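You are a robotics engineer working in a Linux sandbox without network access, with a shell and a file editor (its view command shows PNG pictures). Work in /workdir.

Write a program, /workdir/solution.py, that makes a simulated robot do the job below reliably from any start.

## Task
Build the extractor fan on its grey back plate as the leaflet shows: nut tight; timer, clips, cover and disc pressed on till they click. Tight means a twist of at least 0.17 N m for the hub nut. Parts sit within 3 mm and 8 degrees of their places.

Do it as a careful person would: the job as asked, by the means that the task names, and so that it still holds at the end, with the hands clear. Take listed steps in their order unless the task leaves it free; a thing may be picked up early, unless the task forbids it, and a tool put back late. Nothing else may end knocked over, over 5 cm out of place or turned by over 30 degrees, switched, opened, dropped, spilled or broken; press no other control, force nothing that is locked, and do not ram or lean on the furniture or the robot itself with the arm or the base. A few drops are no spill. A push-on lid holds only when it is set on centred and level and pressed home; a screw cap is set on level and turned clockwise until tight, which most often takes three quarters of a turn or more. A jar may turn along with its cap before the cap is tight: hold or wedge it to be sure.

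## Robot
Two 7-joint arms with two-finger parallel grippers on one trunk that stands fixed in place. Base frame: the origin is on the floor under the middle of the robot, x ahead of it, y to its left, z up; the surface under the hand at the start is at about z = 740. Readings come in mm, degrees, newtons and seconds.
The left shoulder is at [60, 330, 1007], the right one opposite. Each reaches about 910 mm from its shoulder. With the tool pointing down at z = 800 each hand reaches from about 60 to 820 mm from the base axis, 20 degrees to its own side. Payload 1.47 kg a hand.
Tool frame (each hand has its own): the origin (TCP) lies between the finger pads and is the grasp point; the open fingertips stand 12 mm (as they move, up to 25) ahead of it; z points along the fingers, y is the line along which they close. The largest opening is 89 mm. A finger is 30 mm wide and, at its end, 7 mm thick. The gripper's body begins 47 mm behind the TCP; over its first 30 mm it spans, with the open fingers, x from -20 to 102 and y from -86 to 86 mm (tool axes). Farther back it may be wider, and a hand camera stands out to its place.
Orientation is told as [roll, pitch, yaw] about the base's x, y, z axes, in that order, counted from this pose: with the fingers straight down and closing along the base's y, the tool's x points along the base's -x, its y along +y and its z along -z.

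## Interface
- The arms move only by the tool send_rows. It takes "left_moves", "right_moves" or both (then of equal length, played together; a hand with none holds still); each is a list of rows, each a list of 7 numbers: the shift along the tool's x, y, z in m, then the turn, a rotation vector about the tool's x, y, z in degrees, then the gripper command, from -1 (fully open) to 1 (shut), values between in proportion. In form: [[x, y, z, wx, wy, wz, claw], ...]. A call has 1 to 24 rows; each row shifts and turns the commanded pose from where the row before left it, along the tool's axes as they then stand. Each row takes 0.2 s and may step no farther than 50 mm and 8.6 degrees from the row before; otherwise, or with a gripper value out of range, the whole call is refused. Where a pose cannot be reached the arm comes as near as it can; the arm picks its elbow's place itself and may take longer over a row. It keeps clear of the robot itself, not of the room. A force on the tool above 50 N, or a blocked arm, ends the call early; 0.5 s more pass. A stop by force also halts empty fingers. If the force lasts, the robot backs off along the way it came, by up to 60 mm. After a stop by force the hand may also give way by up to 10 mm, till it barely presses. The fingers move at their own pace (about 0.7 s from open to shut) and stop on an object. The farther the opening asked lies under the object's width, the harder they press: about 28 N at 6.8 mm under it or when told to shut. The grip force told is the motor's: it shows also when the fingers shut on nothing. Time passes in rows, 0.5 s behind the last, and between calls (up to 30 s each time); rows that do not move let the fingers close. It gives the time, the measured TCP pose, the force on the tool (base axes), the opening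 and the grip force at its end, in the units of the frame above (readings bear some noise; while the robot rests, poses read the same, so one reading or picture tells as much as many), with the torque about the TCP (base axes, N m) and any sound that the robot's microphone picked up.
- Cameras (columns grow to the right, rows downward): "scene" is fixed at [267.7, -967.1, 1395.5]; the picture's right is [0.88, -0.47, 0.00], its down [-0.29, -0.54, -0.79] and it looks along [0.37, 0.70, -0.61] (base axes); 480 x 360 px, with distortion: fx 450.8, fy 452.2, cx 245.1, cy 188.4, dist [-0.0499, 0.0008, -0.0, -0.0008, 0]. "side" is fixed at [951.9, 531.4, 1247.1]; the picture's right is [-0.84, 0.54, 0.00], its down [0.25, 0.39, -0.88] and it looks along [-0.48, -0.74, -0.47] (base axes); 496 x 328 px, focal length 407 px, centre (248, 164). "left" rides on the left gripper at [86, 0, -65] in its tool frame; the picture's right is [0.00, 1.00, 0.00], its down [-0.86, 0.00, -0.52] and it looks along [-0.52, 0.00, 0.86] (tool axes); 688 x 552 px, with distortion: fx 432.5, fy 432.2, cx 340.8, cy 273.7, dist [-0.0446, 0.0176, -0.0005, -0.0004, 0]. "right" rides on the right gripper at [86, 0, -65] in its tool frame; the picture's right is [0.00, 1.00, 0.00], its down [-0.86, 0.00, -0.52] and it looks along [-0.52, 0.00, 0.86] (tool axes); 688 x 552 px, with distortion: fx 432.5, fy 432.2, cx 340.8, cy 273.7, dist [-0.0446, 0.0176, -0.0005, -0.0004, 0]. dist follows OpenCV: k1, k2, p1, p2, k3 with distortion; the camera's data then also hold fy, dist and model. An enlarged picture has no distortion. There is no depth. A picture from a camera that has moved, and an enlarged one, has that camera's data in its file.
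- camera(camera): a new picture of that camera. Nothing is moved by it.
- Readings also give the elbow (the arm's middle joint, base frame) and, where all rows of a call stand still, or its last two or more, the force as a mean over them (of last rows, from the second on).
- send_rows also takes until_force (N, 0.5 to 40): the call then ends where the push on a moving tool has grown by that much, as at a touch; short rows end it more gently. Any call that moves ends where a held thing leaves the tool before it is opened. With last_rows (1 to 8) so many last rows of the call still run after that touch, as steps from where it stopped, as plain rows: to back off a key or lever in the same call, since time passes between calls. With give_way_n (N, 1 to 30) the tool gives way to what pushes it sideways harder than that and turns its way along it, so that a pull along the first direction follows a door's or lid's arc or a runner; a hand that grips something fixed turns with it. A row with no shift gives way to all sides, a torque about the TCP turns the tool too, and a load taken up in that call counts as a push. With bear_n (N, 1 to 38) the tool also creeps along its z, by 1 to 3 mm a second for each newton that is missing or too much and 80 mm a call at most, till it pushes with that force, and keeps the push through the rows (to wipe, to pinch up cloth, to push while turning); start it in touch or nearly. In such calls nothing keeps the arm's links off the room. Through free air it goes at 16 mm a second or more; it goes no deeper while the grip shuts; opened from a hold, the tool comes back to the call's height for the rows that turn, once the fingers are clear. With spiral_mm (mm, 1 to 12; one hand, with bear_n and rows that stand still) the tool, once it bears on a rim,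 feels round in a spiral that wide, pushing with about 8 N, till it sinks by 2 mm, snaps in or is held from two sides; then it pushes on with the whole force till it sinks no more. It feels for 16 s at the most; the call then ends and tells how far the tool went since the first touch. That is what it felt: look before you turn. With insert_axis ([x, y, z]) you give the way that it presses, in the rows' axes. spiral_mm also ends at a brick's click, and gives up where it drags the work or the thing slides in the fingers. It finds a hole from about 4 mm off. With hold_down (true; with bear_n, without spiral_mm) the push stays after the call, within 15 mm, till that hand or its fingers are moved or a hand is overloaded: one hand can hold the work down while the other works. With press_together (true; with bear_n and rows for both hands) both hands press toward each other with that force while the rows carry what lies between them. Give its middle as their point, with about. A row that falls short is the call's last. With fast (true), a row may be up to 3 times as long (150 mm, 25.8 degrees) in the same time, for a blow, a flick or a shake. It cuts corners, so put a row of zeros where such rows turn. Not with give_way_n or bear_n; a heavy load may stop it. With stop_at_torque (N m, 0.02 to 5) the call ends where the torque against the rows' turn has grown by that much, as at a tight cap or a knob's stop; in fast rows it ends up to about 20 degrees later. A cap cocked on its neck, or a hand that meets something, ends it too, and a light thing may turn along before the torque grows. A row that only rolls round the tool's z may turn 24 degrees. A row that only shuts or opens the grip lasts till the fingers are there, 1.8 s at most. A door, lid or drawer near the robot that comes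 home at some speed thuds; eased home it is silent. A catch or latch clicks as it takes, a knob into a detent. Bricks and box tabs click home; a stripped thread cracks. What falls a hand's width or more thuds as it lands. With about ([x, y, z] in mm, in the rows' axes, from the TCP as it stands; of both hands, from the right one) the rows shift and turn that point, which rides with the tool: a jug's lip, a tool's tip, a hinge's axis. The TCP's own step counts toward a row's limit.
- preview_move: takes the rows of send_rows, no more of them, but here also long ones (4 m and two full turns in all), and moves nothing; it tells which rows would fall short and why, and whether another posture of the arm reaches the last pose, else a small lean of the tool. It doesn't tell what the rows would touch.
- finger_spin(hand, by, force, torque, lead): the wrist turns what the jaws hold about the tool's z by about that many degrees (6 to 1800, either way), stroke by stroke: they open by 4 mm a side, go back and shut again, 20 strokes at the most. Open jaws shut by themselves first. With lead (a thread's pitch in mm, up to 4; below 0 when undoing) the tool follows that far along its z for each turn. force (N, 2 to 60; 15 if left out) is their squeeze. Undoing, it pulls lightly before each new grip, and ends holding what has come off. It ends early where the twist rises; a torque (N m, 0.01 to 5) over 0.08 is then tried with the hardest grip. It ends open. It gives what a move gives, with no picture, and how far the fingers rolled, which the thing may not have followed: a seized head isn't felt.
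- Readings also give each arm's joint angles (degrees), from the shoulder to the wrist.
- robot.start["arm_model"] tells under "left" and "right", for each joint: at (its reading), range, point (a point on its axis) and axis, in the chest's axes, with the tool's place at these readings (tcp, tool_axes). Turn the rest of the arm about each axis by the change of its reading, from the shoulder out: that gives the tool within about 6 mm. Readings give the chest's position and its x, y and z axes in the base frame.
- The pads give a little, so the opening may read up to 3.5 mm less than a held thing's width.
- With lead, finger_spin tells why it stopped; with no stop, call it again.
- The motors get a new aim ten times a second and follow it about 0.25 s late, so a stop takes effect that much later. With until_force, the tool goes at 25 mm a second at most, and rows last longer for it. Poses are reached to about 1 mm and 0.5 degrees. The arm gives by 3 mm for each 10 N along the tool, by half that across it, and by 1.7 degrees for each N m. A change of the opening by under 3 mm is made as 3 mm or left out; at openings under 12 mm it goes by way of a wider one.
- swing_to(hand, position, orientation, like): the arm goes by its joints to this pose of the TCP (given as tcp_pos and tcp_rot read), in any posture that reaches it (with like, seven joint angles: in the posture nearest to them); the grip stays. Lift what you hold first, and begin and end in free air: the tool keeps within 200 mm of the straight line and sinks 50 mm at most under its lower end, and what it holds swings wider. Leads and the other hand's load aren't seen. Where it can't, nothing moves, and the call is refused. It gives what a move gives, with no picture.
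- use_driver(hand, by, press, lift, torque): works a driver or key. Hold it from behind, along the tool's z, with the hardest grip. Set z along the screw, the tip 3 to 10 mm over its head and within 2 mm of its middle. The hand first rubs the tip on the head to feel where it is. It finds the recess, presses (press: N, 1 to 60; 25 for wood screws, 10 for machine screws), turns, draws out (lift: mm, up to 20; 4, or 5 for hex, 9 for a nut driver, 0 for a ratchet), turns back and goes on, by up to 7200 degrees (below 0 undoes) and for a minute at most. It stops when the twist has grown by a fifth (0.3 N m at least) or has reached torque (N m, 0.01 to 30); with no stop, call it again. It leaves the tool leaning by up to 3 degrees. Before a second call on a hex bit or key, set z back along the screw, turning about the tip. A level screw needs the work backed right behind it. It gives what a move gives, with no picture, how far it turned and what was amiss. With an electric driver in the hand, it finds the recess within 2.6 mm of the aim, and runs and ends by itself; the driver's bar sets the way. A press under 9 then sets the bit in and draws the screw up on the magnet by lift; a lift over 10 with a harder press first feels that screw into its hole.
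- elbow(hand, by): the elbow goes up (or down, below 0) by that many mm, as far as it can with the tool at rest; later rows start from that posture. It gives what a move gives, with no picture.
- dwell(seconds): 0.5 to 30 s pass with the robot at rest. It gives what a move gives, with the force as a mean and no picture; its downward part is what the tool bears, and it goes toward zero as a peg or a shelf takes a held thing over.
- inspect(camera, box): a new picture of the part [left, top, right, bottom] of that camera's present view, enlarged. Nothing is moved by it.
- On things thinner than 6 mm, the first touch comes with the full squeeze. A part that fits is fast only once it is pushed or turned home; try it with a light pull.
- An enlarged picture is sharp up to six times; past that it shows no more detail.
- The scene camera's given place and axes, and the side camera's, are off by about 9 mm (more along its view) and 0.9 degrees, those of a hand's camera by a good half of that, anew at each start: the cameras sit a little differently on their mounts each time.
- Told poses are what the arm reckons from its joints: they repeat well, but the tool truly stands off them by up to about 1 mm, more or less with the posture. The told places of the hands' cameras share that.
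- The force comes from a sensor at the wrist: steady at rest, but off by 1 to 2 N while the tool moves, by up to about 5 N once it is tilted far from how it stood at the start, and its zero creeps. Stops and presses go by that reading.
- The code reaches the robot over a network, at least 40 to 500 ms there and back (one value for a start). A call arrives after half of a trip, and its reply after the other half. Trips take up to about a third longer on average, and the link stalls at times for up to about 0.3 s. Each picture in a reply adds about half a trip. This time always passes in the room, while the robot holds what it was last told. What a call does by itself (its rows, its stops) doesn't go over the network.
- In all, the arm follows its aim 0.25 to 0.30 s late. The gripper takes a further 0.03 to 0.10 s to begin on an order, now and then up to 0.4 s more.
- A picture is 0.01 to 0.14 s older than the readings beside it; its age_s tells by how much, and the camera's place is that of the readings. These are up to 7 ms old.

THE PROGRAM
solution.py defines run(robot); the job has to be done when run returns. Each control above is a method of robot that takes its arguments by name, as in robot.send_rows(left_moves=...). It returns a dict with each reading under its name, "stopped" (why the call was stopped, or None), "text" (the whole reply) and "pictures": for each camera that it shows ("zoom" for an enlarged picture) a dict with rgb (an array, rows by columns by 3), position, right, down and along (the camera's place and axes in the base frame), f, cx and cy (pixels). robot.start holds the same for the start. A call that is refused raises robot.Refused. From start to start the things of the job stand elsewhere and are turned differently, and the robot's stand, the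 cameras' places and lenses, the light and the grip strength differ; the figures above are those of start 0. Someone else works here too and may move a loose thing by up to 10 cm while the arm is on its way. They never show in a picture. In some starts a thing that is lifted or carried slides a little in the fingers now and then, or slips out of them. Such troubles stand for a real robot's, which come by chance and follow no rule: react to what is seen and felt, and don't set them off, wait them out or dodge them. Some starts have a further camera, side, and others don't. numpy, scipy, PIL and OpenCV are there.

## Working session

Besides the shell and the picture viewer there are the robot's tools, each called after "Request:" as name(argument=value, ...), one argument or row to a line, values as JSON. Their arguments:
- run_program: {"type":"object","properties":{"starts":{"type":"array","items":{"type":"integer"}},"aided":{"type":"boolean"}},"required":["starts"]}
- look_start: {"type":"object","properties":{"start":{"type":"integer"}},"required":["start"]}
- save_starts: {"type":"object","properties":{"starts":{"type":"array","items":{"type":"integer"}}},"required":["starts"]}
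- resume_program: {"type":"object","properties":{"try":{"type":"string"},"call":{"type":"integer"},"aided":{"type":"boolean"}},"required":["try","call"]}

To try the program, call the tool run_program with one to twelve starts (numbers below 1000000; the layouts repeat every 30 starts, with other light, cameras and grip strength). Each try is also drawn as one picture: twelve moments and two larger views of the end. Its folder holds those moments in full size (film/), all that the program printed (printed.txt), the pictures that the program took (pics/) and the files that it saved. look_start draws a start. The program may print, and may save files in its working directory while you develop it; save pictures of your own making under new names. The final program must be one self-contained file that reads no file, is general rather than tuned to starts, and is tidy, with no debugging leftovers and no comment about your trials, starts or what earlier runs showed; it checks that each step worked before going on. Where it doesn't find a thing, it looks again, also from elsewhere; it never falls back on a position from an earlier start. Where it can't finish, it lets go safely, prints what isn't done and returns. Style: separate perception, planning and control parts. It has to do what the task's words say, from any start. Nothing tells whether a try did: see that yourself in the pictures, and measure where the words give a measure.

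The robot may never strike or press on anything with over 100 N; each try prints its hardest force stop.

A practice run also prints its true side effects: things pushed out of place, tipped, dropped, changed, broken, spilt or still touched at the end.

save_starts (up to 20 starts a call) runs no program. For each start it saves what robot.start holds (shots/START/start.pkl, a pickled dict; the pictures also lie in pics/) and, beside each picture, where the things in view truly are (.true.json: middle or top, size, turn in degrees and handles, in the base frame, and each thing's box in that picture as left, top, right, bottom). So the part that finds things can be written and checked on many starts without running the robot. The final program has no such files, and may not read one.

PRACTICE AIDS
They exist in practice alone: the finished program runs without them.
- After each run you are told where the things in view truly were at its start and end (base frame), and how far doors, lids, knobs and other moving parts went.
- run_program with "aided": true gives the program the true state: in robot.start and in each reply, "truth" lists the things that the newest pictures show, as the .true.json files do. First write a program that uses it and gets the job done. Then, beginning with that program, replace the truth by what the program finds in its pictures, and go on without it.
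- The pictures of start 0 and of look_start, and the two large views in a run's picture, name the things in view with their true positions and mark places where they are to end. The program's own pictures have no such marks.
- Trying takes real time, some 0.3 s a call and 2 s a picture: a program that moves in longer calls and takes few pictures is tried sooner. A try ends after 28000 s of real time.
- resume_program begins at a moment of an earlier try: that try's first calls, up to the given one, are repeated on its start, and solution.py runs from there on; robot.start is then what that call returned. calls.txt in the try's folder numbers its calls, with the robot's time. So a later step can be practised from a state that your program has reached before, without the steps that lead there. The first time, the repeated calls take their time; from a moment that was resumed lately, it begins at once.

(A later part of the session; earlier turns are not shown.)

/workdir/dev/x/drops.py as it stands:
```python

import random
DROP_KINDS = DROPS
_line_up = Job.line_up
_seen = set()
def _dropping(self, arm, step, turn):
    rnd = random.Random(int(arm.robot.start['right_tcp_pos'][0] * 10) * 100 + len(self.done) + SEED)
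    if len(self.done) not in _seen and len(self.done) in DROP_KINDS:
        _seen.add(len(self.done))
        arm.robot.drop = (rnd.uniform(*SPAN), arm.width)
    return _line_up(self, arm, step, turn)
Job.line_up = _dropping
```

```bash
cd /workdir; ls; wc -l src/*.py; cat build.sh; cat drops.sh
```

```text
build.sh
dev
drops.sh
mont.py
pics
rec.sh
resume.sh
runs
shots
show.sh
sl.sh
sm.sh
solution.py
src
src_024
src_035
start0
tr.py
  228 src/1_geometry.py
  211 src/2_shapes.py
  554 src/3_percept.py
  315 src/4_plan.py
  176 src/5_control.py
  422 src/6_job.py
   59 src/9_dev.py
 1965 total
#!/bin/sh
cd /workdir; cat src/[0-9]*.py > ${1:-dev/lib.py}
#!/bin/sh
# drops.sh STEPS SEED SPAN: solution.py that lets go of these steps' parts on the way
cd /workdir; ./build.sh solution.py; printf '\nDROPS = %s\nSEED = %s\nSPAN = %s\n' "$1" "$2" "$3" >> solution.py; cat dev/x/drops.py >> solution.py
```

```bash
cd /workdir; cat src/1_geometry.py src/2_shapes.py
```

```text
"""Builds the extractor fan on its back plate, as the leaflet shows.

The file has five parts: geometry, the shapes of the things, perception, planning, control.
The job itself comes last. Lengths are in mm, angles in degrees, and a pose is a 4 x 4 matrix.
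"""
import itertools
import re
from dataclasses import dataclass, replace
from functools import cached_property, lru_cache

import cv2
import numpy as np
from numpy.linalg import inv, norm
from scipy.spatial.transform import Rotation

# ======================================================================================
# Geometry
# ======================================================================================

TABLE_Z = 740.0
FINGERS_DOWN = np.diag([-1.0, 1.0, -1.0])


def pose(position=(0, 0, 0), turn=(0, 0, 0)):
    """The pose with this position and rotation vector."""
    matrix = np.eye(4)
    matrix[:3, :3] = Rotation.from_rotvec(turn, degrees=True).as_matrix()
    matrix[:3, 3] = position
    return matrix


def upright(x, y, z, yaw=0.0):
    return pose((x, y, z), (0, 0, yaw))


def tool_pose(position, roll_pitch_yaw):
    """The pose of a tool, from the figures that the robot tells."""
    matrix = pose(position)
    matrix[:3, :3] = Rotation.from_euler('xyz', roll_pitch_yaw, degrees=True).as_matrix() @ FINGERS_DOWN
    return matrix


def raised(matrix, height):
    return pose((0, 0, height)) @ matrix


def turn_of(matrix):
    return Rotation.from_matrix(matrix[:3, :3]).as_rotvec(degrees=True)


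def yaw_of(matrix):
    return np.degrees(np.arctan2(matrix[1, 0], matrix[0, 0]))


def lean_of(matrix):
    """The angle between a pose's z axis and straight up."""
    return np.degrees(np.arccos(np.clip(matrix[2, 2], -1, 1)))


def carry(matrix, points):
    return np.asarray(points, float) @ matrix[:3, :3].T + matrix[:3, 3]


def wrap(angle, period=360.0):
    return (angle + period / 2) % period - period / 2


def heading(angle):
    return np.array([np.cos(np.radians(angle)), np.sin(np.radians(angle))])


def apart(first, second):
    """The level distance between two poses."""
    return norm(first[:2, 3] - second[:2, 3])


@dataclass
class Solid:
    """An upright box (half: its two half widths) or tube (half: its radius)."""
    at: tuple
    half: tuple
    bottom: float
    top: float
    bore: float = 0.0

    def level_distance(self, points):
        offset = points[..., :2] - self.at
        if len(self.half) == 1:
            return norm(offset, axis=-1) - self.half[0]
        beyond = np.abs(offset) - self.half
        return norm(np.maximum(beyond, 0), axis=-1) + np.minimum(beyond.max(axis=-1), 0)

    def distance(self, points):
        """How far the points lie outside the solid; below 0 within it."""
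        beyond = np.maximum(points[..., 2] - self.top, self.bottom - points[..., 2])
        hollow = self.bore - norm(points[..., :2] - self.at, axis=-1) if self.bore else -np.inf
        return np.maximum(np.maximum(self.level_distance(points), beyond), hollow)

    def hides(self, points, ways, lengths):
        """Which rays, from points along unit ways for these lengths, pass through the solid."""
        skin = 0.15
        offset = points[:, :2] - self.at

        def slab(start, way, low, high):
            ends = (np.array([[low + skin], [high - skin]]) - start) / np.where(abs(way) < 1e-9, 1e-9, way)
            return ends.min(axis=0), ends.max(axis=0)

        def circle(radius):
            a = (ways[:, :2] ** 2).sum(axis=1) + 1e-12
            b = (offset * ways[:, :2]).sum(axis=1)
            root = np.sqrt(np.maximum(b * b - a * ((offset ** 2).sum(axis=1) - radius ** 2), 0))
            return (-b - root) / a, (-b + root) / a

        def inside(*spans):
            spans += (slab(points[:, 2], ways[:, 2], self.bottom, self.top), (0 * lengths, lengths))
            return np.maximum(np.min([s[1] for s in spans], axis=0) - np.max([s[0] for s in spans], axis=0), 0)

        if len(self.half) == 2:
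            return inside(*(slab(offset[:, k], ways[:, k], -self.half[k], self.half[k]) for k in (0, 1))) > 0.2
        hollow = inside(circle(self.bore + skin)) if self.bore else 0
        return inside(circle(self.half[0] - skin)) - hollow > 0.2


class Shape:
    """The edges that a thing shows in pictures and the solids that it fills, in its own frame."""

    def __init__(self):
        self.points, self.tangents = np.zeros((0, 3)), np.zeros((0, 3))
        self.walls, self.solids = [], []

    def _edge(self, points, tangents):
        self.points = np.vstack([self.points, points])
        self.tangents = np.vstack([self.tangents, tangents])
        return self

    def ring(self, radius, z, at=(0, 0)):
        count = int(np.clip(4 * radius, 14, 56))
        cos, sin = heading(np.arange(count) * 360 / count)
        return self._edge(np.c_[at[0] + radius * cos, at[1] + radius * sin, 0 * cos + z], np.c_[-sin, cos, 0 * cos])

    def line(self, start, end, count=None):
        way = np.subtract(end, start, dtype=float)
        count = count or int(np.clip(norm(way) / 2.5, 4, 24))
        shares = np.linspace(0.08, 0.92, count)[:, None]
        return self._edge(start + way * shares, way / norm(way) + 0 * shares)

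    def rectangle(self, half, z, at=(0, 0)):
        corners = [(at[0] + i * half[0], at[1] + j * half[1], z) for i, j in ((1, 1), (-1, 1), (-1, -1), (1, -1))]
        for k in range(4):
            self.line(corners[k - 1], corners[k])
        return self

    def tube(self, radius, bottom, top, at=(0, 0), bore=0.0, outlined=True):
        self.solids.append(Solid(at, (radius,), bottom, top, bore))
        if outlined:
            self.walls.append(self.solids[-1])
        return self

    def box(self, half, bottom, top, at=(0, 0)):
        self.solids.append(Solid(at, half, bottom, top))
        return self

    def fence(self, half, thickness, bottom, top, at=(0, 0)):
        """Four thin walls round a rectangle."""
        t = thickness / 2
        for side in (-1, 1):
            self.box((t, half[1]), bottom, top, (at[0] + side * (half[0] - t), at[1]))
            self.box((half[0], t), bottom, top, (at[0], at[1] + side * (half[1] - t)))
        return self

    def add(self, other, place, outlined=True):
        """Takes in another shape that stands upright, and square to this one if it has boxes."""
        def moved(solids):
            return [replace(solid, at=tuple(carry(place, (*solid.at, 0))[:2]), bottom=solid.bottom + place[2, 3],
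                            top=solid.top + place[2, 3]) for solid in solids]

        self.solids += moved(other.solids)
        if outlined:
            self.walls += moved(other.walls)
            self._edge(carry(place, other.points), other.tangents @ place[:3, :3].T)
        return self

    def edges_from(self, eye):
        """All edge points and their tangents, with the outlines of round walls as this eye sees them."""
        points, tangents = [self.points], [self.tangents]
        for wall in self.walls:
            offset = eye[:2] - wall.at
            towards = np.degrees(np.arctan2(offset[1], offset[0]))
            aside = np.degrees(np.arccos(wall.half[0] / max(norm(offset), wall.half[0])))
            count = int(np.clip((wall.top - wall.bottom) / 2, 3, 18))
            heights = wall.bottom + (wall.top - wall.bottom) * np.linspace(0.12, 0.88, count)
            for side in (-1, 1):
                spot = wall.at + wall.half[0] * heading(towards + side * aside)
                points.append(np.c_[np.tile(spot, (count, 1)), heights])
                tangents.append(np.tile([0.0, 0.0, 1.0], (count, 1)))
        return np.vstack(points), np.vstack(tangents)

    def hides(self, points, eye):
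        lengths = norm(eye - points, axis=1)
        ways = (eye - points) / lengths[:, None]
        hidden = np.zeros(len(points), bool)
        for solid in self.solids:
            hidden |= solid.hides(points, ways, lengths)
        return hidden

    def clearances(self, points):
        """How far the points stay from each solid, beside or above it."""
        return [np.maximum(solid.level_distance(points), points[..., 2] - solid.top).min() for solid in self.solids]

    def rise_needed(self, points, margin):
        """How far the points have to rise to be this far above every solid that they come this near."""
        return max(np.max(solid.top + margin - points[:, 2], where=solid.level_distance(points) < margin,
                          initial=-np.inf) for solid in self.solids)

    @cached_property
    def soles(self):
        """Points round the foot of each solid."""
        ways = heading(np.arange(0, 360, 7.5)).T
        rims = [(solid, ways * solid.half[0] if len(solid.half) == 1 else np.clip(1.5 * ways, -1, 1) * solid.half)
                for solid in self.solids]
        return np.vstack([np.c_[rim + solid.at, np.full(len(rim), solid.bottom)] for solid, rim in rims])

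    @cached_property
    def hull(self):
        """Points that enclose the thing, whichever way it is turned."""
        return np.vstack([self.soles, self.points])


# ======================================================================================
# The shapes of the things
# ======================================================================================

OPEN_GAP = 88.8
PIN_ANGLES = (0, 120, 240)
PINS = [tuple(40 * heading(angle)) for angle in PIN_ANGLES]
SEAT, CUP, FRAME = (-62, 0), (68, 50), (70, -45)


def tip_ahead(gap):
    """How far the fingertips stand ahead of the TCP at this opening."""
    return np.interp(gap, (0, 18, 31, 45, 56, 67, OPEN_GAP), (24.7, 25.3, 24.9, 23.6, 22.1, 19.7, 12.2))


def finger_outline():
    """The edges along which a hand's camera sees its own open fingers against the background."""
    shape = Shape()
    for side in (-1, 1):
        pad, back = side * 44.73, side * 51.74
        shape.line((-10, pad, 11.07), (9, pad, 11.07), 20).line((-15.42, pad, 5), (-15.42, pad, -21), 20)
        shape.line((15.37, back, 7), (15.37, back, -5), 20)
        shape.line((13.6, side * 47.2, 11.75), (13.6, side * 50.7, 11.75), 12)
    return shape


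def finger_solids(gap):
    shape, tip = Shape(), tip_ahead(gap)
    for side in (-1, 1):
        shape.box((16, 4.3), tip - 40, tip + 0.5, (0, side * (gap / 2 + 3.6)))
        shape.box((8.5, 4), tip - 40, tip - 7, (0, side * (gap / 2 + 10)))
        shape.box((14, 20), tip - 70, tip - 36, (0, side * (gap / 2 + 19)))
    return shape


@lru_cache(maxsize=None)
def hand_points(gap):
    """Points all over the outside of a hand, in its tool frame."""
    tip, inner = tip_ahead(gap), gap / 2
    halves = [((-15.4, 15.4), (inner, inner + 7.4), (tip - 38, tip), 4.5),
              ((-7.5, 7.5), (inner + 7.4, inner + 13.2), (tip - 38, tip - 8), 6),
              ((-14, 14), (inner, inner + 19), (tip - 54, tip - 38), 10),
              ((-9, 9), (inner + 19, inner + 33), (tip - 60, tip - 46), 14),
              ((-9, 9), (inner + 33, min(inner + 53, 89)), (tip - 75, tip - 55), 10),
              ((-22, 22), (0, 53), (-80, -45), 11),
              ((-41, 41), (0, 56), (-260, -80), 20),
              ((-59, -32), (0, 20), (-122, -75), 14),
              ((36, 76), (0, 10), (-125, -80), 14),
              ((72, 114), (0, 16), (-100, -59), 11)]
    points = []
    for *sides, spacing in halves:
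        box = np.array(list(itertools.product(*(np.linspace(a, b, int(np.ceil((b - a) / spacing)) + 1)
                                                for a, b in sides))))
        points.append(box[((box == box.min(axis=0)) | (box == box.max(axis=0))).any(axis=1)])
    return np.vstack(points + [half * (1, -1, 1) for half in points])


def plate_shape():
    shape = Shape().box((100, 85), 0, 4).fence((96, 81), 2, 4, 12.4).fence((19, 25), 2.5, 4, 12, FRAME)
    shape.rectangle((95.9, 80.9), 12.4).rectangle((94, 79), 12.4).rectangle((93.5, 78.5), 4)
    shape.ring(27, 11.1, SEAT).ring(24.45, 11.1, SEAT).ring(23.45, 10, SEAT).tube(27, 4, 11, SEAT, 24, False)
    shape.ring(15, 17.9, CUP).ring(12.17, 17.9, CUP).ring(11.47, 16.85, CUP).tube(15, 4, 17.8, CUP, 11.9)
    shape.rectangle((4, 16), 4.06, FRAME).rectangle((19, 25), 12, FRAME).rectangle((100, 85), 4)
    for pin in PINS:
        shape.ring(1.76, 30, pin).tube(2.94, 4, 27.5, pin)
    return shape


def drum(radius, height, shoulder=None, crown=None):
    """An upright cylinder; above the height of a shoulder it narrows to the radius of its crown."""
    shape = Shape().ring(radius, 0).ring(radius, shoulder or height).tube(radius, 0, shoulder or height)
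    return shape.ring(crown, height).tube(crown, 0, height, outlined=False) if crown else shape


def block(half, height):
    shape = Shape().box(half, 0, height).rectangle(half, height).rectangle(half, 0)
    for x, y in itertools.product((-half[0], half[0]), (-half[1], half[1])):
        shape.line((x, y, 0), (x, y, height))
    return shape


def shutter_shape():
    shape = Shape().ring(23, 0).ring(20, 0).ring(23, 20).ring(20, 20).tube(23, 0, 20, bore=20)
    shape.tube(23, 0, 8, outlined=False)
    return shape.line((-19, 1.1, 12), (19, 1.1, 12)).line((-19, -1.1, 12), (19, -1.1, 12))


def motor_shape():
    shape = drum(24, 28, 26, 22).ring(24, 8.9).ring(24, 16.5).tube(3.9, 28, 65).ring(2.9, 66)
    for angle, ear in zip(PIN_ANGLES, PINS):
        shape.ring(8.5, 2.9, ear).ring(3.6, 2.9, ear).tube(8.5, 0, 2.9, ear, outlined=False)
        shape.tube(6, 0, 2.9, tuple(29 * heading(angle)), outlined=False)
    return shape


def impeller_shape():
    return Shape().ring(15, 27).ring(4.4, 27).tube(15, 0, 27).tube(50, 0, 16, outlined=False)


def cover_shape():
    shape = block((100, 85), 86.7)
    for slot, side, lip in itertools.product(range(-7, 8), (-1, 1), (-2.15, 2.15)):
        shape.line((24 * side, 10.57 * slot + lip, 86.5), (70 * side, 10.57 * slot + lip, 86.5), 3)
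    for slot, x in itertools.product(range(-7, 8), (-72, 72)):
        shape.line((x, 10.57 * slot - 0.5, 87), (x, 10.57 * slot + 0.5, 87), 1)
    return shape.ring(22, 100.4).ring(20.6, 102).ring(22, 87).tube(22, 87, 100.4).tube(20.6, 87, 102, outlined=False)


def leaflet_shape():
    """A board that leans back from its foot, which lies along the x axis."""
    shape = Shape().line((-210, 0, 2), (210, 0, 2), 48)
    for x in (-210, 210):
        shape.line((x, 0, 2), (x, 87, 162))
    for step in range(1, 14):
        depth = 195 - 144 * (step - 1) / 13
        shape.box((210, depth / 2), 0, 265 * step / 13, (0, 197 - depth / 2))
    return shape


# A colour runs from its matt to its glossy hue, and over a range of brightness. Hues are the logarithms
# of red and of blue over green, the brightness is that of green; all are counted from the table's wood.
WOOD = ((0.0, 0.0), (0.0, 0.0), (-1.0, 0.4))
GREY = ((-0.26, 0.40), (-0.17, 0.27), (-0.7, 1.0))
BLACK = ((-0.22, 0.38), (-0.06, 0.14), (-2.2, -0.65))
ORANGE = ((0.35, -0.48), (0.15, 0.06), (-0.9, 0.5))
YELLOW = ((-0.04, -0.70), (-0.12, -0.16), (-0.3, 0.7))
BRASS = ((0.11, -0.55), (-0.12, -0.22), (-1.0, 0.9))
BLUE = ((-0.66, 0.86), (-0.36, 0.60), (-1.0, 0.3))
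TEAL = ((-1.12, 0.32), (-0.60, 0.30), (-0.9, 0.6))


@dataclass(eq=False)
class Kind:
    """What is known of one kind of thing beforehand."""
    name: str
    shape: Shape
    colour: tuple
    face: Solid              # the coloured face that shows from above
    count: int = 1
    period: float = 0.0      # it looks the same after a turn by this much; 0 for a round thing
    hollow: bool = False     # it is open below, so that other things may reach into it
    lettering: tuple = ()    # the heights between which its side is printed on
    reversible: bool = False   # it is the same upside down

    @property
    def size(self):
        return norm(self.face.half)

    @property
    def radius(self):
        return norm(self.shape.soles[:, :2], axis=1).max()

    @property
    def body(self):
        return self.shape.solids[0]

    @property
    def middle(self):
        return np.array([0, 0, self.body.top / 2])

    @property
    def bulk(self):
        """How far the body reaches from its middle."""
        return norm((*self.body.half, self.body.top / 2))

    @cached_property
    def plain(self):
        """The shape without its small features; for a round body, without all that isn't round."""
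        if len(self.body.half) == 2:
            return block(self.body.half, self.body.top)
        shape, whole = Shape(), self.shape
        ringed = abs((whole.points * whole.tangents).sum(axis=1)) < 1e-6
        shape.points, shape.tangents = whole.points[ringed], whole.tangents[ringed]
        shape.solids, shape.walls = [solid for solid in whole.solids if not any(solid.at)], whole.walls
        return shape

    def yaws(self, step):
        return np.arange(0, self.period, step) if self.period else [0.0]


def face(half, z, bore=0.0):
    return Solid((0, 0), half, z, z, bore)


PLATE = Kind('back plate', plate_shape(), GREY, face((100, 85), 9), period=360)
COVER = Kind('cover', cover_shape(), GREY, face((100, 85), 87), period=180, hollow=True)
LEAFLET = Kind('leaflet', leaflet_shape(), GREY, Solid((0, 25), (210, 25), 4, 4), period=360)
CAPACITOR = Kind('capacitor', drum(11, 40, 39, 10), YELLOW, face((10.5,), 40), lettering=(20.5, 30))
TIMER = Kind('timer', block((16, 22), 23.5).ring(5, 24), BLUE, face((16, 22), 24, 5), period=180)
SHUTTER = Kind('shutter', shutter_shape(), GREY, face((23,), 20), period=180)
MOUNT = Kind('mount', drum(8, 11).ring(3.4, 11).ring(3.4, 0), BLACK, face((8,), 11), count=3, reversible=True)
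MOTOR = Kind('motor', motor_shape(), GREY, face((23,), 27), period=120)
CLIP = Kind('clip', drum(7.5, 14, 12, 6.8).ring(3.2, 0).ring(4.5, 0), ORANGE, face((7,), 13), count=3)
IMPELLER = Kind('impeller', impeller_shape(), TEAL, face((15,), 27, 4.4))
NUT = Kind('nut', drum(12.3, 12).ring(4.2, 12).ring(5.3, 0), BRASS, face((12,), 12, 4.2))
DISC = Kind('disc', drum(28, 18, 15, 26).ring(23, 0), GREY, face((27,), 17), hollow=True)
KINDS = (PLATE, COVER, LEAFLET, CAPACITOR, TIMER, SHUTTER, MOUNT, MOTOR, CLIP, IMPELLER, NUT, DISC)


@dataclass(eq=False)
class Thing:
    kind: Kind
    place: np.ndarray
    score: float = 1.0
    lost: bool = False       # it is known to have gone from its place

    @property
    def middle(self):
        return carry(self.place, self.kind.middle)
```

```bash
cd /workdir; cat src/3_percept.py
```

```text
# ======================================================================================
# Perception
# ======================================================================================

NOMINAL_MOUNT = pose((86.4, 0, -64.8), (0, -31.13, 0)) @ pose(turn=(0, 0, 90))
LEAST_SCORE = 0.3


class View:
    """A hand camera's picture, freed of distortion, and the pose that it was taken from."""

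    def __init__(self, picture, tool, gap, mount, faint=3.5):
        self.rgb, self.tool, self.gap, self.camera = picture['rgb'], tool, gap, tool @ mount
        self.faint = faint     # edges of a lesser slope count for little
        self.focal, self.centre = picture['f'], np.array([picture['cx'], picture['cy']])
        self.size = self.rgb.shape[1::-1]
        if picture.get('dist') is not None:
            lens = np.array([[self.focal, 0, self.centre[0]], [0, picture['fy'], self.centre[1]], [0, 0, 1]])
            ideal = lens.copy()
            ideal[1, 1] = self.focal
            maps = cv2.initUndistortRectifyMap(lens, np.array(picture['dist'], float), None, ideal,
                                               self.size, cv2.CV_32FC1)
            self.rgb = cv2.remap(self.rgb, *maps, cv2.INTER_CUBIC, borderMode=cv2.BORDER_REPLICATE)
        self.tone = cv2.GaussianBlur(16 * np.sqrt(self.rgb.astype(np.float32) + 4), (0, 0), 0.9)

    @cached_property
    def hues(self):
        """The hue and the brightness of each pixel."""
        red, green, blue = np.moveaxis(2 * np.log(self.tone[..., :3] / 16), 2, 0)
        return np.dstack([red - green, blue - green, green])

    @cached_property
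    def wood(self):
        usual = np.array([0.26, -0.43, 4.7])
        woody = self.hues[(abs(self.hues - usual) < (0.16, 0.15, 0.9)).all(axis=2)]
        return np.median(woody, axis=0) if len(woody) > 5000 else usual

    @cached_property
    def tints(self):
        """The hues, counted from that of the table's wood."""
        return (self.hues - self.wood).astype(np.float32)

    @cached_property
    def field(self):
        return edge_field(self.tone, self.faint, 1.2)

    @cached_property
    def unmasked(self):
        """1 where the picture shows the room, 0 where it shows the fingers."""
        mask = np.ones(self.size[::-1], np.float32)
        for box in finger_solids(self.gap).solids:
            corners = list(itertools.product(*((box.at[k] - box.half[k], box.at[k] + box.half[k]) for k in (0, 1)),
                                             (box.bottom, box.top)))
            hull = cv2.convexHull(self.project(carry(self.tool, corners))[0].astype(np.int32))
            cv2.fillConvexPoly(mask, hull, 0)
        return cv2.erode(mask, np.ones((7, 7)), borderValue=0)

    def reduced(self, point, grain, colour):
        """The same view with pixels at least this large at a point, and with a colour's outline brought out."""
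        scale = min(1.0, self.project(point)[1] / self.focal / grain)
        rgb, stain = (cv2.resize(image, None, fx=scale, fy=scale, interpolation=cv2.INTER_AREA)
                      for image in (self.rgb, colour_map(self, colour)))
        cx, cy = (self.centre + 0.5) * scale - 0.5
        view = View({'rgb': rgb, 'f': self.focal * scale, 'cx': cx, 'cy': cy}, self.tool, self.gap,
                    inv(self.tool) @ self.camera, 6.0)
        view.wood, view.tone = self.wood, np.dstack([view.tone, 50 * cv2.GaussianBlur(stain, (0, 0), 0.9)])
        return view

    def plane_map(self, corner, z, step):
        """The homography from a level plane, in steps from a corner, to the picture."""
        plane = np.array([[step, 0, corner[0]], [0, step, corner[1]], [0, 0, z], [0, 0, 1]])
        lens = np.array([[self.focal, 0, self.centre[0]], [0, self.focal, self.centre[1]], [0, 0, 1]])
        return lens @ (inv(self.camera) @ plane)[:3]

    def project(self, points):
        """The pixels and depths of points in the base frame."""
        local = carry(inv(self.camera), points)
        depths = np.maximum(local[..., 2], 1.0)
        return local[..., :2] / depths[..., None] * self.focal + self.centre, depths

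    def shows(self, pixels, margin=4):
        return ((pixels > margin) & (pixels < np.subtract(self.size, margin + 1))).all(axis=-1)

    def hidden(self, points, others):
        """Which points lie behind the fingers or behind one of the other things."""
        hidden = np.zeros(len(points), bool)
        for shape, place in [(finger_solids(self.gap), self.tool)] + [(o.kind.shape, o.place) for o in others]:
            back = inv(place)
            hidden |= shape.hides(carry(back, points), carry(back, self.camera[:3, 3]))
        return hidden

    def edges(self, shape, place, others=None):
        """The visible edge points of a shape: base frame, pixel, normal in the picture, depth."""
        eye = carry(inv(place), self.camera[:3, 3])
        local, tangents = shape.edges_from(eye)
        points = carry(place, local)
        pixels, depths = self.project(points)
        ways = self.project(carry(place, local + 0.1 * tangents))[0] - pixels
        lengths = norm(ways, axis=1)
        keep = self.shows(pixels) & (lengths > 0.025 * self.focal / depths) & ~shape.hides(local, eye)
        if others is not None:
            keep &= ~self.hidden(points, others)
        normals = ways[keep, ::-1] * (-1, 1) / lengths[keep, None]
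        return points[keep], pixels[keep], normals, depths[keep]

    def nearest_edges(self, pixels, normals, reach):
        """Along each normal, the offset (pixels) and strength of the likeliest edge within reach."""
        steps = np.arange(-reach - 2, reach + 3, dtype=np.float32)
        lines = pixels[:, None] + normals[:, None] * steps[None, :, None]
        along = (normals[:, ::-1] * (-1, 1))[:, None]
        profiles = sum(sample(self.tone, lines + k * along) for k in (-1.2, 0, 1.2)) / 3
        slopes = norm(profiles[:, 2:] - profiles[:, :-2], axis=2) / 2
        before, middle, after, steps = slopes[:, :-2], slopes[:, 1:-1], slopes[:, 2:], steps[2:-2]
        peaks = np.where((middle >= after) & (middle > before), middle, 0)
        best = np.arange(len(pixels)), np.argmax(np.sqrt(peaks) * np.exp(-1.5 * (steps / reach) ** 2), axis=1)
        fine = 0.5 * (before - after)[best] / np.minimum((before - 2 * middle + after)[best], -1e-6)
        return steps[best[1]] + np.clip(fine, -1, 1), peaks[best]


def sample(image, pixels):
    pixels = pixels.astype(np.float32)
    return cv2.remap(image, pixels[..., 0], pixels[..., 1], cv2.INTER_LINEAR, borderMode=cv2.BORDER_REPLICATE)


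def fit_edges(shape, place, views, spread, reaches, others=None, pivot=(0, 0, 0)):
    """Moves a shape till its edges lie on those in the views. Gives the pose and its support (0 to 1).

    spread says how far the pose may be off, along and about its own axes through the pivot;
    reaches are the distances (mm) over which edges are sought, round by round.
    """
    spread = np.array(spread, float)
    free = spread > 0
    start, shift, support = place @ pose(pivot), np.zeros(6), 0.0
    for reach in reaches:
        rows, misses, weights, grains = [], [], [], []
        frame = start @ pose(shift[:3], shift[3:])
        for view in views:
            points, pixels, normals, depths = view.edges(shape, frame @ inv(pose(pivot)), others)
            if not len(points):
                continue
            grain = depths / view.focal
            offsets, strengths = view.nearest_edges(pixels, normals, max(2, round(reach / np.median(grain))))
            slant = ((pixels - view.centre) * normals).sum(axis=1) / view.focal
            pushes = np.c_[normals, -slant] @ view.camera[:3, :3].T @ frame[:3, :3]
            rows.append(np.c_[pushes, np.radians(np.cross(carry(inv(frame), points), pushes))][:, free])
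            misses.append(offsets * grain)
            weights.append(strengths ** 2 / (strengths ** 2 + 2.5 ** 2))
            grains.append(grain)
        if sum(map(len, rows)) < 12:
            return place, 0.0
        rows, misses, weights, grains = map(np.concatenate, (rows, misses, weights, grains))
        scale, step = np.maximum(0.6 * grains, reach / 4), np.zeros(free.sum())
        for _ in range(8):
            trust = weights / (1 + ((misses - rows @ step) / scale) ** 2) / (2 * scale) ** 2
            step = np.linalg.solve(rows.T @ (rows * trust[:, None]) + np.diag(spread[free] ** -2),
                                   rows.T @ (trust * misses) - shift[free] / spread[free] ** 2)
        shift[free] += step
        support = np.mean(weights * np.exp(-((misses - rows @ step) / np.maximum(grains, 0.3)) ** 2))
    return start @ pose(shift[:3], shift[3:]) @ inv(pose(pivot)), support


def edge_field(tone, faint, blur):
    """The direction of the edges in a picture, as a vector of twice their angle; long where they are plain."""
    across, down = (cv2.Sobel(tone, cv2.CV_32F, *order, scale=1 / 8) for order in ((1, 0), (0, 1)))
    xx, yy, xy = (across ** 2).sum(axis=2), (down ** 2).sum(axis=2), (across * down).sum(axis=2)
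    return cv2.GaussianBlur(np.dstack([xx - yy, 2 * xy]) / (xx + yy + faint ** 2)[..., None], (0, 0), blur)


def doubled(normals):
    return np.c_[normals[:, 0] ** 2 - normals[:, 1] ** 2, 2 * normals[:, 0] * normals[:, 1]]


def sweep(shape, places, shifts, views, others=None):
    """Of these poses, each moved by each of the shifts, the one whose edges agree best with the views'.

    Gives it with its score, in which the edges of each direction count alike.
    """
    best, best_score = places[0], 0.0
    for place in places:
        scores = np.zeros(len(shifts))
        for view in views:
            points, _, normals, _ = view.edges(shape, place, others)
            shares = (normals @ inv(normals.T @ normals + np.eye(2)) * normals).sum(axis=1) / 2
            for first in range(0, len(shifts) if len(points) >= 12 else 0, 4000):
                pixels = view.project(points + shifts[first:first + 4000, None])[0]
                agreement = (sample(view.field, pixels) * doubled(normals)).sum(axis=2) * view.shows(pixels)
                scores[first:first + 4000] += agreement @ shares / len(views)
        if scores.max() > best_score:
            best, best_score = pose(shifts[scores.argmax()]) @ place, scores.max()
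    return best, best_score


def grid(*axes):
    """All combinations of offsets; each axis is given as (half range, step)."""
    return np.array(list(itertools.product(*(np.arange(-(half // step), half // step + 1) * step
                                             for half, step in axes))), float)


def find_mount(whole, enlarged):
    """How a camera truly sits on its hand, from the outline of the open fingers, and the support.

    The views come with the nominal mount.
    """
    fingers = finger_outline()
    shifts = grid((16, 1), (16, 1), (32, 2)) @ whole.camera[:3, :3].T
    whole.field = edge_field(whole.tone, 9, 2.5)
    place, _ = sweep(fingers, [whole.tool], shifts, [whole])
    place, _ = fit_edges(fingers, place, [whole], (3, 3, 3, 1, 1, 1), (2, 1.5, 1))
    place, support = fit_edges(fingers, place, enlarged, (3, 3, 3, 1, 1, 1), (0.8, 0.5, 0.3, 0.3))
    return inv(place) @ whole.camera, support


def likeness(tints, colour):
    """How well each tint matches a colour, from 0 to 1."""
    matt, glossy, (dark, bright) = map(np.float32, colour)
    way = glossy - matt
    share = np.clip((tints[..., :2] - matt) @ way / max(way @ way, 1e-6), 0, 1)
    miss = (((tints[..., :2] - matt - share[..., None] * way) / np.float32((0.07, 0.11))) ** 2).sum(axis=-1)
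    return np.exp(-miss - ((tints[..., 2] - np.clip(tints[..., 2], dark, bright)) / 0.15) ** 2)


@lru_cache(maxsize=24)
def colour_map(view, colour):
    return likeness(view.tints, colour)


def top_view(views, colour, z, region, step):
    """The edges and a colour in a level plane, as a mean over all views that show each spot."""
    corner, size = region[0], tuple(((np.subtract(region[1], region[0])) / step).astype(int) + 1)
    sums = np.zeros(size[::-1] + (4,), np.float32)
    for view in views:
        homography = view.plane_map(corner, z, step)
        columns, rows = np.meshgrid(*map(np.arange, size), sparse=True)
        depths = homography[2, 0] * columns + homography[2, 1] * rows + homography[2, 2]
        shrink = step * view.focal / max(view.camera[2, 3] - z, 50) / 1.3

        def lay(image):
            if shrink > 1.2:
                image = cv2.GaussianBlur(image, (0, 0), 0.45 * shrink)
            return cv2.warpPerspective(image, homography, size, flags=cv2.INTER_LINEAR | cv2.WARP_INVERSE_MAP)

        seen = cv2.erode(lay(view.unmasked), np.ones((3, 3))) * ((depths > 20) & (depths < 750))
        if seen.any():
            layers = [edge_field(lay(view.tone), 4, 1.0), lay(colour_map(view, colour)), np.ones_like(seen)]
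            sums += np.dstack(layers) * seen[..., None]
    return sums[..., :3] / np.maximum(sums[..., 3:], 1)


def face_template(kind, yaw, step):
    """What top_view is correlated with: the face's edges, and its colour against the rim round it."""
    rim = 4 + kind.size / 8
    reach = int((kind.size + 2 * rim + norm(kind.face.at)) / step) + 1
    spots = np.stack(np.meshgrid(*[np.arange(-reach, reach + 1) * step] * 2), axis=-1)
    turn = upright(0, 0, 0, yaw)[:2, :2]
    distances = kind.face.level_distance(spots @ turn)
    within, around = distances < 0, (distances > rim / 3) & (distances < 2 * rim)
    template = np.zeros(distances.shape + (3,), np.float32)
    template[..., 2] = within / within.sum() - 0.6 * around / around.sum()
    level = (abs(kind.shape.points[:, 2] - kind.face.top) < 5.5) & (kind.shape.tangents[:, 2] == 0)
    columns, rows = (np.round(kind.shape.points[level, :2] @ turn.T / step).astype(int) + reach).T
    np.add.at(template[..., :2], (rows, columns), -doubled(kind.shape.tangents[level, :2] @ turn.T) / level.sum())
    return template


def proposals(views, kind, level, region, count):
    """The likeliest places in a region for things of a kind that stand upright at this level."""
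    step = 2.5 if kind.size > 60 else 1.5 if kind.size > 14 else 1.0
    margin = 1.3 * kind.size
    region = np.add(region, [[-margin], [margin]])
    plane = top_view(views, kind.colour, level + kind.face.top, region, step)
    yaws = kind.yaws(np.degrees(2.2 * step / kind.size)) if len(kind.face.half) == 2 else [0.0]
    if kind is LEAFLET:
        yaws = np.arange(-120, -60, 1.5)
    scores, best_yaws = np.full(plane.shape[:2], -9.0), np.zeros(plane.shape[:2])
    for yaw in yaws:
        template = face_template(kind, yaw, step)
        score = sum(cv2.filter2D(plane[..., k], -1, template[..., k], borderType=cv2.BORDER_CONSTANT)
                    for k in range(3))
        best_yaws[score > scores] = yaw
        scores = np.maximum(scores, score)
    border = int(margin / step)
    scores = np.pad(scores[border:-border, border:-border], border, constant_values=-9)
    places = []
    while len(places) < count and scores.max() > 0.25:
        row, column = np.unravel_index(scores.argmax(), scores.shape)
        places.append(upright(*(region[0] + step * np.array([column, row])), level, best_yaws[row, column]))
        cv2.circle(scores, (int(column), int(row)), int(min(kind.size + 6, 40) / step), -9, -1)
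    return places


def face_colour(view, kind, place, others=()):
    """How well the picture has the kind's colour where its face would be; None if that is out of sight."""
    spots = grid(*[(kind.size, kind.size / 5)] * 2) + kind.face.at
    spots = spots[(kind.face.level_distance(spots) < -1) & (norm(spots - kind.face.at, axis=1) >= kind.face.bore)]
    points = carry(place, np.c_[spots, np.full(len(spots), kind.face.top)])
    pixels = view.project(points)[0]
    pixels = pixels[view.shows(pixels) & ~view.hidden(points, others)]
    if len(pixels) < 0.3 * len(points):
        return None
    return likeness(sample(view.tints, pixels[:, None]), kind.colour).mean()


def wood_around(view, kind, place, others):
    """How much of the ground round a thing looks like the table's top."""
    local = (kind.radius + 9) * heading(np.arange(0, 360, 10)).T
    local = np.c_[local, np.zeros(len(local))]
    points = carry(place, local)
    pixels = view.project(points)[0]
    pixels = pixels[view.shows(pixels) & ~view.hidden(points, others + [Thing(kind, place)])]
    return likeness(sample(view.tints, pixels[:, None]), WOOD).mean() if len(pixels) else 0.0


def examine(views, kind, place, others, span=5):
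    """Fits a kind near a place. Its score tells how well edges and colour agree."""
    views = [view for view in views if face_colour(view, kind, place, others) is not None]
    if not views:
        return Thing(kind, place, 0.0)
    best = max(views, key=lambda view: len(view.edges(kind.shape, place, others)[0])
               / np.sqrt(norm(view.camera[:3, 3] - place[:3, 3])))
    if len(kind.face.half) == 1:
        turns = kind.yaws(4)
    else:
        turns = np.arange(-2, 3) * np.degrees(1.5 / kind.size)
        turns = np.r_[turns, turns + 180] if kind.name == PLATE.name else turns
    place, _ = sweep(kind.shape, [place @ upright(0, 0, 0, turn) for turn in turns],
                     grid((span, 1), (span, 1), (0, 1)), [best], others)
    place, support = fit_edges(kind.shape, place, views, (3, 3, 0.4, 0, 0, 3 if kind.period else 0),
                               (2.5, 1.5, 1.0), others)
    colour = max(face_colour(view, kind, place, others) or 0.0 for view in views)
    ground = 1.0
    if kind.size < 60 and abs(place[2, 3] - TABLE_Z) < 2:
        ground = max(wood_around(view, kind, place, others) for view in views)
    return Thing(kind, place, support * min(1.0, colour / 0.55) * min(1.0, ground / 0.5))


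def overlap(first, second):
    """Whether the middle of either thing lies within the other."""
    return any(min(a.kind.shape.clearances(carry(inv(a.place), b.place[:3, 3] + (0, 0, 1)))) < 0
               for a, b in ((first, second), (second, first)))


def find_things(views, wanted, region, known, level=TABLE_Z):
    """Finds the wanted things (kind: number) in a region, besides the known ones. Large things go first."""
    found = []
    for large in (True, False):
        others = known + found
        candidates = [examine(views, kind, place, others)
                      for kind, number in wanted.items() if (kind.size > 60) == large
                      for place in proposals(views, kind, level, region, number + 3)]
        for thing in sorted(candidates, key=lambda candidate: -candidate.score):
            if (thing.score > LEAST_SCORE and sum(other.kind is thing.kind for other in found) < wanted[thing.kind]
                    and not any(overlap(thing, other) for other in known + found)):
                found.append(thing)
    return found


def refit(thing, views, others, span):
    """A known thing as new views show it, within a span of where it was."""
    kind = thing.kind
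    turns = np.arange(-4, 5) * 1.5 / np.radians(max(kind.size, 40)) if kind.period else [0]
    place, _ = sweep(kind.shape, [thing.place @ upright(0, 0, 0, turn) for turn in turns],
                     grid((span, 0.6), (span, 0.6), (0, 1)), views[:1], others)
    place, support = fit_edges(kind.shape, place, views, (2, 2, 0.5, 0, 0, 2 if kind.period else 0),
                               (1.2, 0.8, 0.5, 0.4), others)
    return Thing(kind, place, support)


def refit_held(thing, views, pivot):
    """A thing in the fingers as new views show it. It may have slid, turned or swung between the pads."""
    kind, view = thing.kind, views[0]

    def fit(start, swing):
        spread = (1.5, 1.5, 0.8, swing, swing, 1.5 if kind.period else 0)
        return Thing(kind, *fit_edges(kind.shape, start, views, spread, (1.2, 0.8, 0.5, 0.3, 0.3), [], pivot))

    hinge = pose(carry(thing.place, pivot), turn_of(view.tool))
    shifts = (grid((4, 0.7), (0.7, 0.7), (4.5, 1.5)) + (0, 0, 3)) @ view.tool[:3, :3].T
    best = fit(thing.place, 0.5)
    for most_swing in (0, 12):
        turns = grid((0, 1), (most_swing, 3), (9 if kind.period else 0, 1))
        places = [hinge @ pose(turn=turn) @ inv(hinge) @ thing.place for turn in turns]
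        other = fit(sweep(kind.shape, places, shifts, [view], [])[0], 0.5 + most_swing / 8)
        if other.score > best.score + 0.05:
            best = other
    return best


def distance_to(things, points, least=0.0):
    """How far the points are from the table and from the things, leaving out solids thinner than least."""
    distances = [points[..., 2] - TABLE_Z]
    for thing in things:
        local = carry(inv(thing.place), points)
        distances += [solid.distance(local) for solid in thing.kind.shape.solids if max(solid.half) > least]
    return np.min(distances, axis=0)


def supports(things):
    return [thing for thing in things if thing.kind is not LEAFLET]


def has_room(kind, middles, others):
    """Whether a part could come to rest with its middle at these points. A pin may pass through it."""
    core = 0.6 * min(*kind.body.half, kind.middle[2])
    return ((distance_to([] if kind.hollow else others, middles, 4.5) > core)
            & (distance_to(supports(others), middles) < max(kind.bulk, 0.8 * kind.radius) + 3))


def rests(thing, others):
    """Whether a part in this pose touches the table or a thing, and is not sunk into either."""
    sunk = np.mean(distance_to(others, carry(thing.place, thing.kind.plain.points), 4.5) < -3)
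    return (has_room(thing.kind, thing.middle, others) and sunk < 0.1
            and distance_to(supports(others), carry(thing.place, thing.kind.shape.hull)).min() < 6)


def coloured(view, kind, middles):
    """How much of a part's colour a view shows round each of these points."""
    shown = colour_map(view, kind.colour) * view.unmasked
    core = min(*kind.body.half, kind.middle[2]) * view.focal / (view.camera[2, 3] - TABLE_Z)
    pixels = view.project(middles)[0]
    blurred = cv2.GaussianBlur(shown, (0, 0), 0.6 * core)
    return blurred[tuple(np.clip(pixels, 0, np.subtract(view.size, 1)).astype(int).T[::-1])] * view.shows(pixels)


def likely_middles(views, kind, region, others):
    """Where the middle of a part might be in a region, as far as its colour and the other things tell."""
    step = kind.bulk / 5
    axes = [np.arange(low, high, step) for low, high in np.transpose(region)]
    middles = np.stack(np.meshgrid(*axes, np.arange(TABLE_Z + 5, TABLE_Z + 140, 2 * step)), axis=-1).reshape(-1, 3)
    middles = middles[sum(coloured(view, kind, middles) > 0.3 for view in views) >= 2]
    return middles[has_room(kind, middles, others)]


def lying_poses(kind):
    """All the ways that a part's plain body can be turned, in coarse steps, with its middle at the origin."""
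    yaws = kind.yaws(15) if len(kind.body.half) == 2 else [0]
    return [pose(turn=(*tilt * heading(way), 0)) @ upright(*-kind.middle, yaw) for tilt in range(0, 181, 15)
            for way in np.linspace(0, 360, int(23.9 * np.sin(np.radians(tilt))) + 1, endpoint=False) for yaw in yaws]


def lettered(views, kind, place):
    """How much ink the pictures show where a part's lettering would be."""
    ink, ways = 0.0, heading(np.arange(0, 360, 3)).T
    for view in views if kind.lettering else ():
        eye = carry(inv(place), view.camera[:3, 3]) - kind.middle
        facing = kind.body.half[0] * ways[ways @ eye[:2] > 0.25 * norm(eye)]
        if len(facing):
            points = [np.c_[facing, np.full(len(facing), z)] for z in np.linspace(*kind.lettering, 16)]
            brightness = sample(view.tints, view.project(carry(place, points))[0])[..., 2]
            ink += np.maximum(np.minimum(brightness[0], brightness[-1]) - brightness - 0.1, 0).sum() / 20
    return ink


def nearest_views(views, point):
    """The three views that show a point best."""
    showing = [view for view in views if view.shows(view.project(point)[0])]
    return sorted(showing, key=lambda view: view.project(point)[1] + norm(view.camera[:2, 3] - point[:2]))[:3]


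def distinct(things, count):
    """The best few of these guesses at a part, leaving out those that are much like a better one."""
    kept = []
    for thing in sorted(things, key=lambda thing: -thing.score):
        if len(kept) < count and not any(norm(thing.middle - other.middle) < thing.kind.bulk / 2
                                         and abs(thing.place[:3, 2] @ other.place[:3, 2]) > 0.9 for other in kept):
            kept.append(thing)
    return kept


def rough_guesses(views, kind, middles):
    """For each way that a part's plain body can be turned, the best of these middles, which lie close together."""
    centre = middles.mean(axis=0)
    coarse = [view.reduced(centre, kind.bulk / 11, kind.colour) for view in nearest_views(views, centre)]
    for turned in lying_poses(kind) if len(coarse) > 1 else ():
        lowest = middles[:, 2] + carry(turned, kind.plain.points)[:, 2].min()
        shifts = middles[lowest > TABLE_Z - kind.bulk / 4] - centre
        if len(shifts):
            yield Thing(kind, *sweep(kind.plain, [pose(centre) @ turned], shifts, coarse))


def plausibility(kind, place, views, others):
    """How well the views show a part's body: its colour, and its edges in their worst direction."""
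    scores = []
    for view in views:
        shifted, _ = fit_edges(kind.plain, place, [view], (0.5, 0.5, 0.5, 0, 0, 0), (1.2, 0.8), others)
        _, pixels, normals, _ = view.edges(kind.plain, shifted, others)
        if len(pixels) >= 20:
            offsets, strengths = view.nearest_edges(pixels, normals, 3)
            weights = strengths ** 2 / (strengths ** 2 + 3 ** 2) * np.exp(-(offsets / 1.5) ** 2)
            shares = np.linalg.eigvals(inv(normals.T @ normals + np.eye(2)) @ (normals.T * weights) @ normals).real
            within = pixels.mean(axis=0) + np.multiply.outer((0.4, 0.6, 0.8), pixels - pixels.mean(axis=0))
            scores.append(shares.min() * min(1.0, likeness(sample(view.tints, within), kind.colour).mean() / 0.5))
    return np.mean(scores) if len(scores) > 1 else 0.0


def fit_body(guess, views, others):
    """Fits a part's plain body from a rough guess."""
    kind, place, grain = guess.kind, guess.place, guess.kind.bulk / 11
    for size in (grain, grain / 2, grain / 3):
        some = [view.reduced(guess.middle, size, kind.colour) for view in nearest_views(views, guess.middle)]
        place, _ = fit_edges(kind.plain, place, some, (grain, grain, grain, 6, 6, 6 * (len(kind.body.half) - 1)),
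                             np.array([3, 2, 2]) * size, others, kind.middle)
    return Thing(kind, place, plausibility(kind, place, some, others))


def fit_whole(guess, views, others):
    """Fits a part from the pose of its plain body, telling its top from its foot."""
    kind, grain, fits = guess.kind, guess.kind.bulk / 11, []
    coarse, fine = ([view.reduced(guess.middle, size, kind.colour) for view in nearest_views(views, guess.middle)]
                    for size in (grain / 2, min(grain / 4, 0.6)))
    for start in (guess.place, guess.place @ pose(2 * kind.middle, (180, 0, 0))):
        turns = kind.yaws(5) if len(kind.body.half) == 1 else [0]
        start, _ = sweep(kind.shape, [start @ upright(0, 0, 0, turn) for turn in turns],
                         grid((0, 1), (0, 1), (2, 1)) @ start[:3, :3].T, coarse, others)
        fits.append(Thing(kind, *fit_edges(kind.shape, start, fine, (1.5, 1.5, 1.5, 3, 3, 3 if kind.period else 0),
                                           (max(grain / 2, 1.2), 1.0, 0.8, 0.5), others, kind.middle)))
    upward = 9 if kind.reversible else 0.02
    best = max(fits, key=lambda fit: fit.score + lettered(fine, kind, fit.place) + upward * fit.place[2, 2])
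    return replace(best, score=(plausibility(kind, best.place, fine, others) + best.score) / 2)


def find_stray(views, kind, region, others):
    """The ways in which a part might stand, lean or lie in a region, the likeliest first."""
    middles, guesses = likely_middles(views, kind, region, others), []
    patches = (middles[:, :2] - region[0]) // (2.5 * kind.bulk)
    for patch in np.unique(patches, axis=0):
        guesses += distinct(rough_guesses(views, kind, middles[(patches == patch).all(axis=1)]), 10)
    bodies = [fit_body(guess, views, others) for guess in distinct(guesses, 60)]
    bodies = [body for body in bodies if body.score > LEAST_SCORE and has_room(kind, body.middle, others)]
    fits = [fit_whole(body, views, others) for body in distinct(bodies, 6)]
    return distinct([fit for fit in fits if rests(fit, others)], 4)


class Table:
    """Where the table's top shows bare."""
    REGION = ((170, -780), (930, 560))
    STEP = 4

    def __init__(self, views):
        bare = top_view(views, WOOD, TABLE_Z, self.REGION, self.STEP)[..., 2]
        bare = cv2.morphologyEx((bare > 0.3).astype(np.uint8), cv2.MORPH_CLOSE, np.ones((11, 11)))
        self.room = self.STEP * cv2.distanceTransform(np.pad(bare, 1), cv2.DIST_L2, 5)[1:-1, 1:-1]

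    def free_spots(self, kind, things):
        """Spots where a thing of this kind has room to stand and to be taken."""
        rows, columns = np.nonzero(self.room[::5, ::5] > kind.radius + 20)
        spots = np.c_[np.c_[columns, rows] * 5 * self.STEP + self.REGION[0], np.full(len(rows), TABLE_Z)]
        room = np.full(len(spots), np.inf)
        for thing in things:
            local = carry(inv(thing.place), spots)
            for solid in thing.kind.shape.solids:
                room = np.minimum(room, solid.level_distance(local) - kind.radius - min(solid.top, 90) * 0.6)
        return spots[room >= min(35, np.percentile(room, 90)), :2] if len(spots) else []
```

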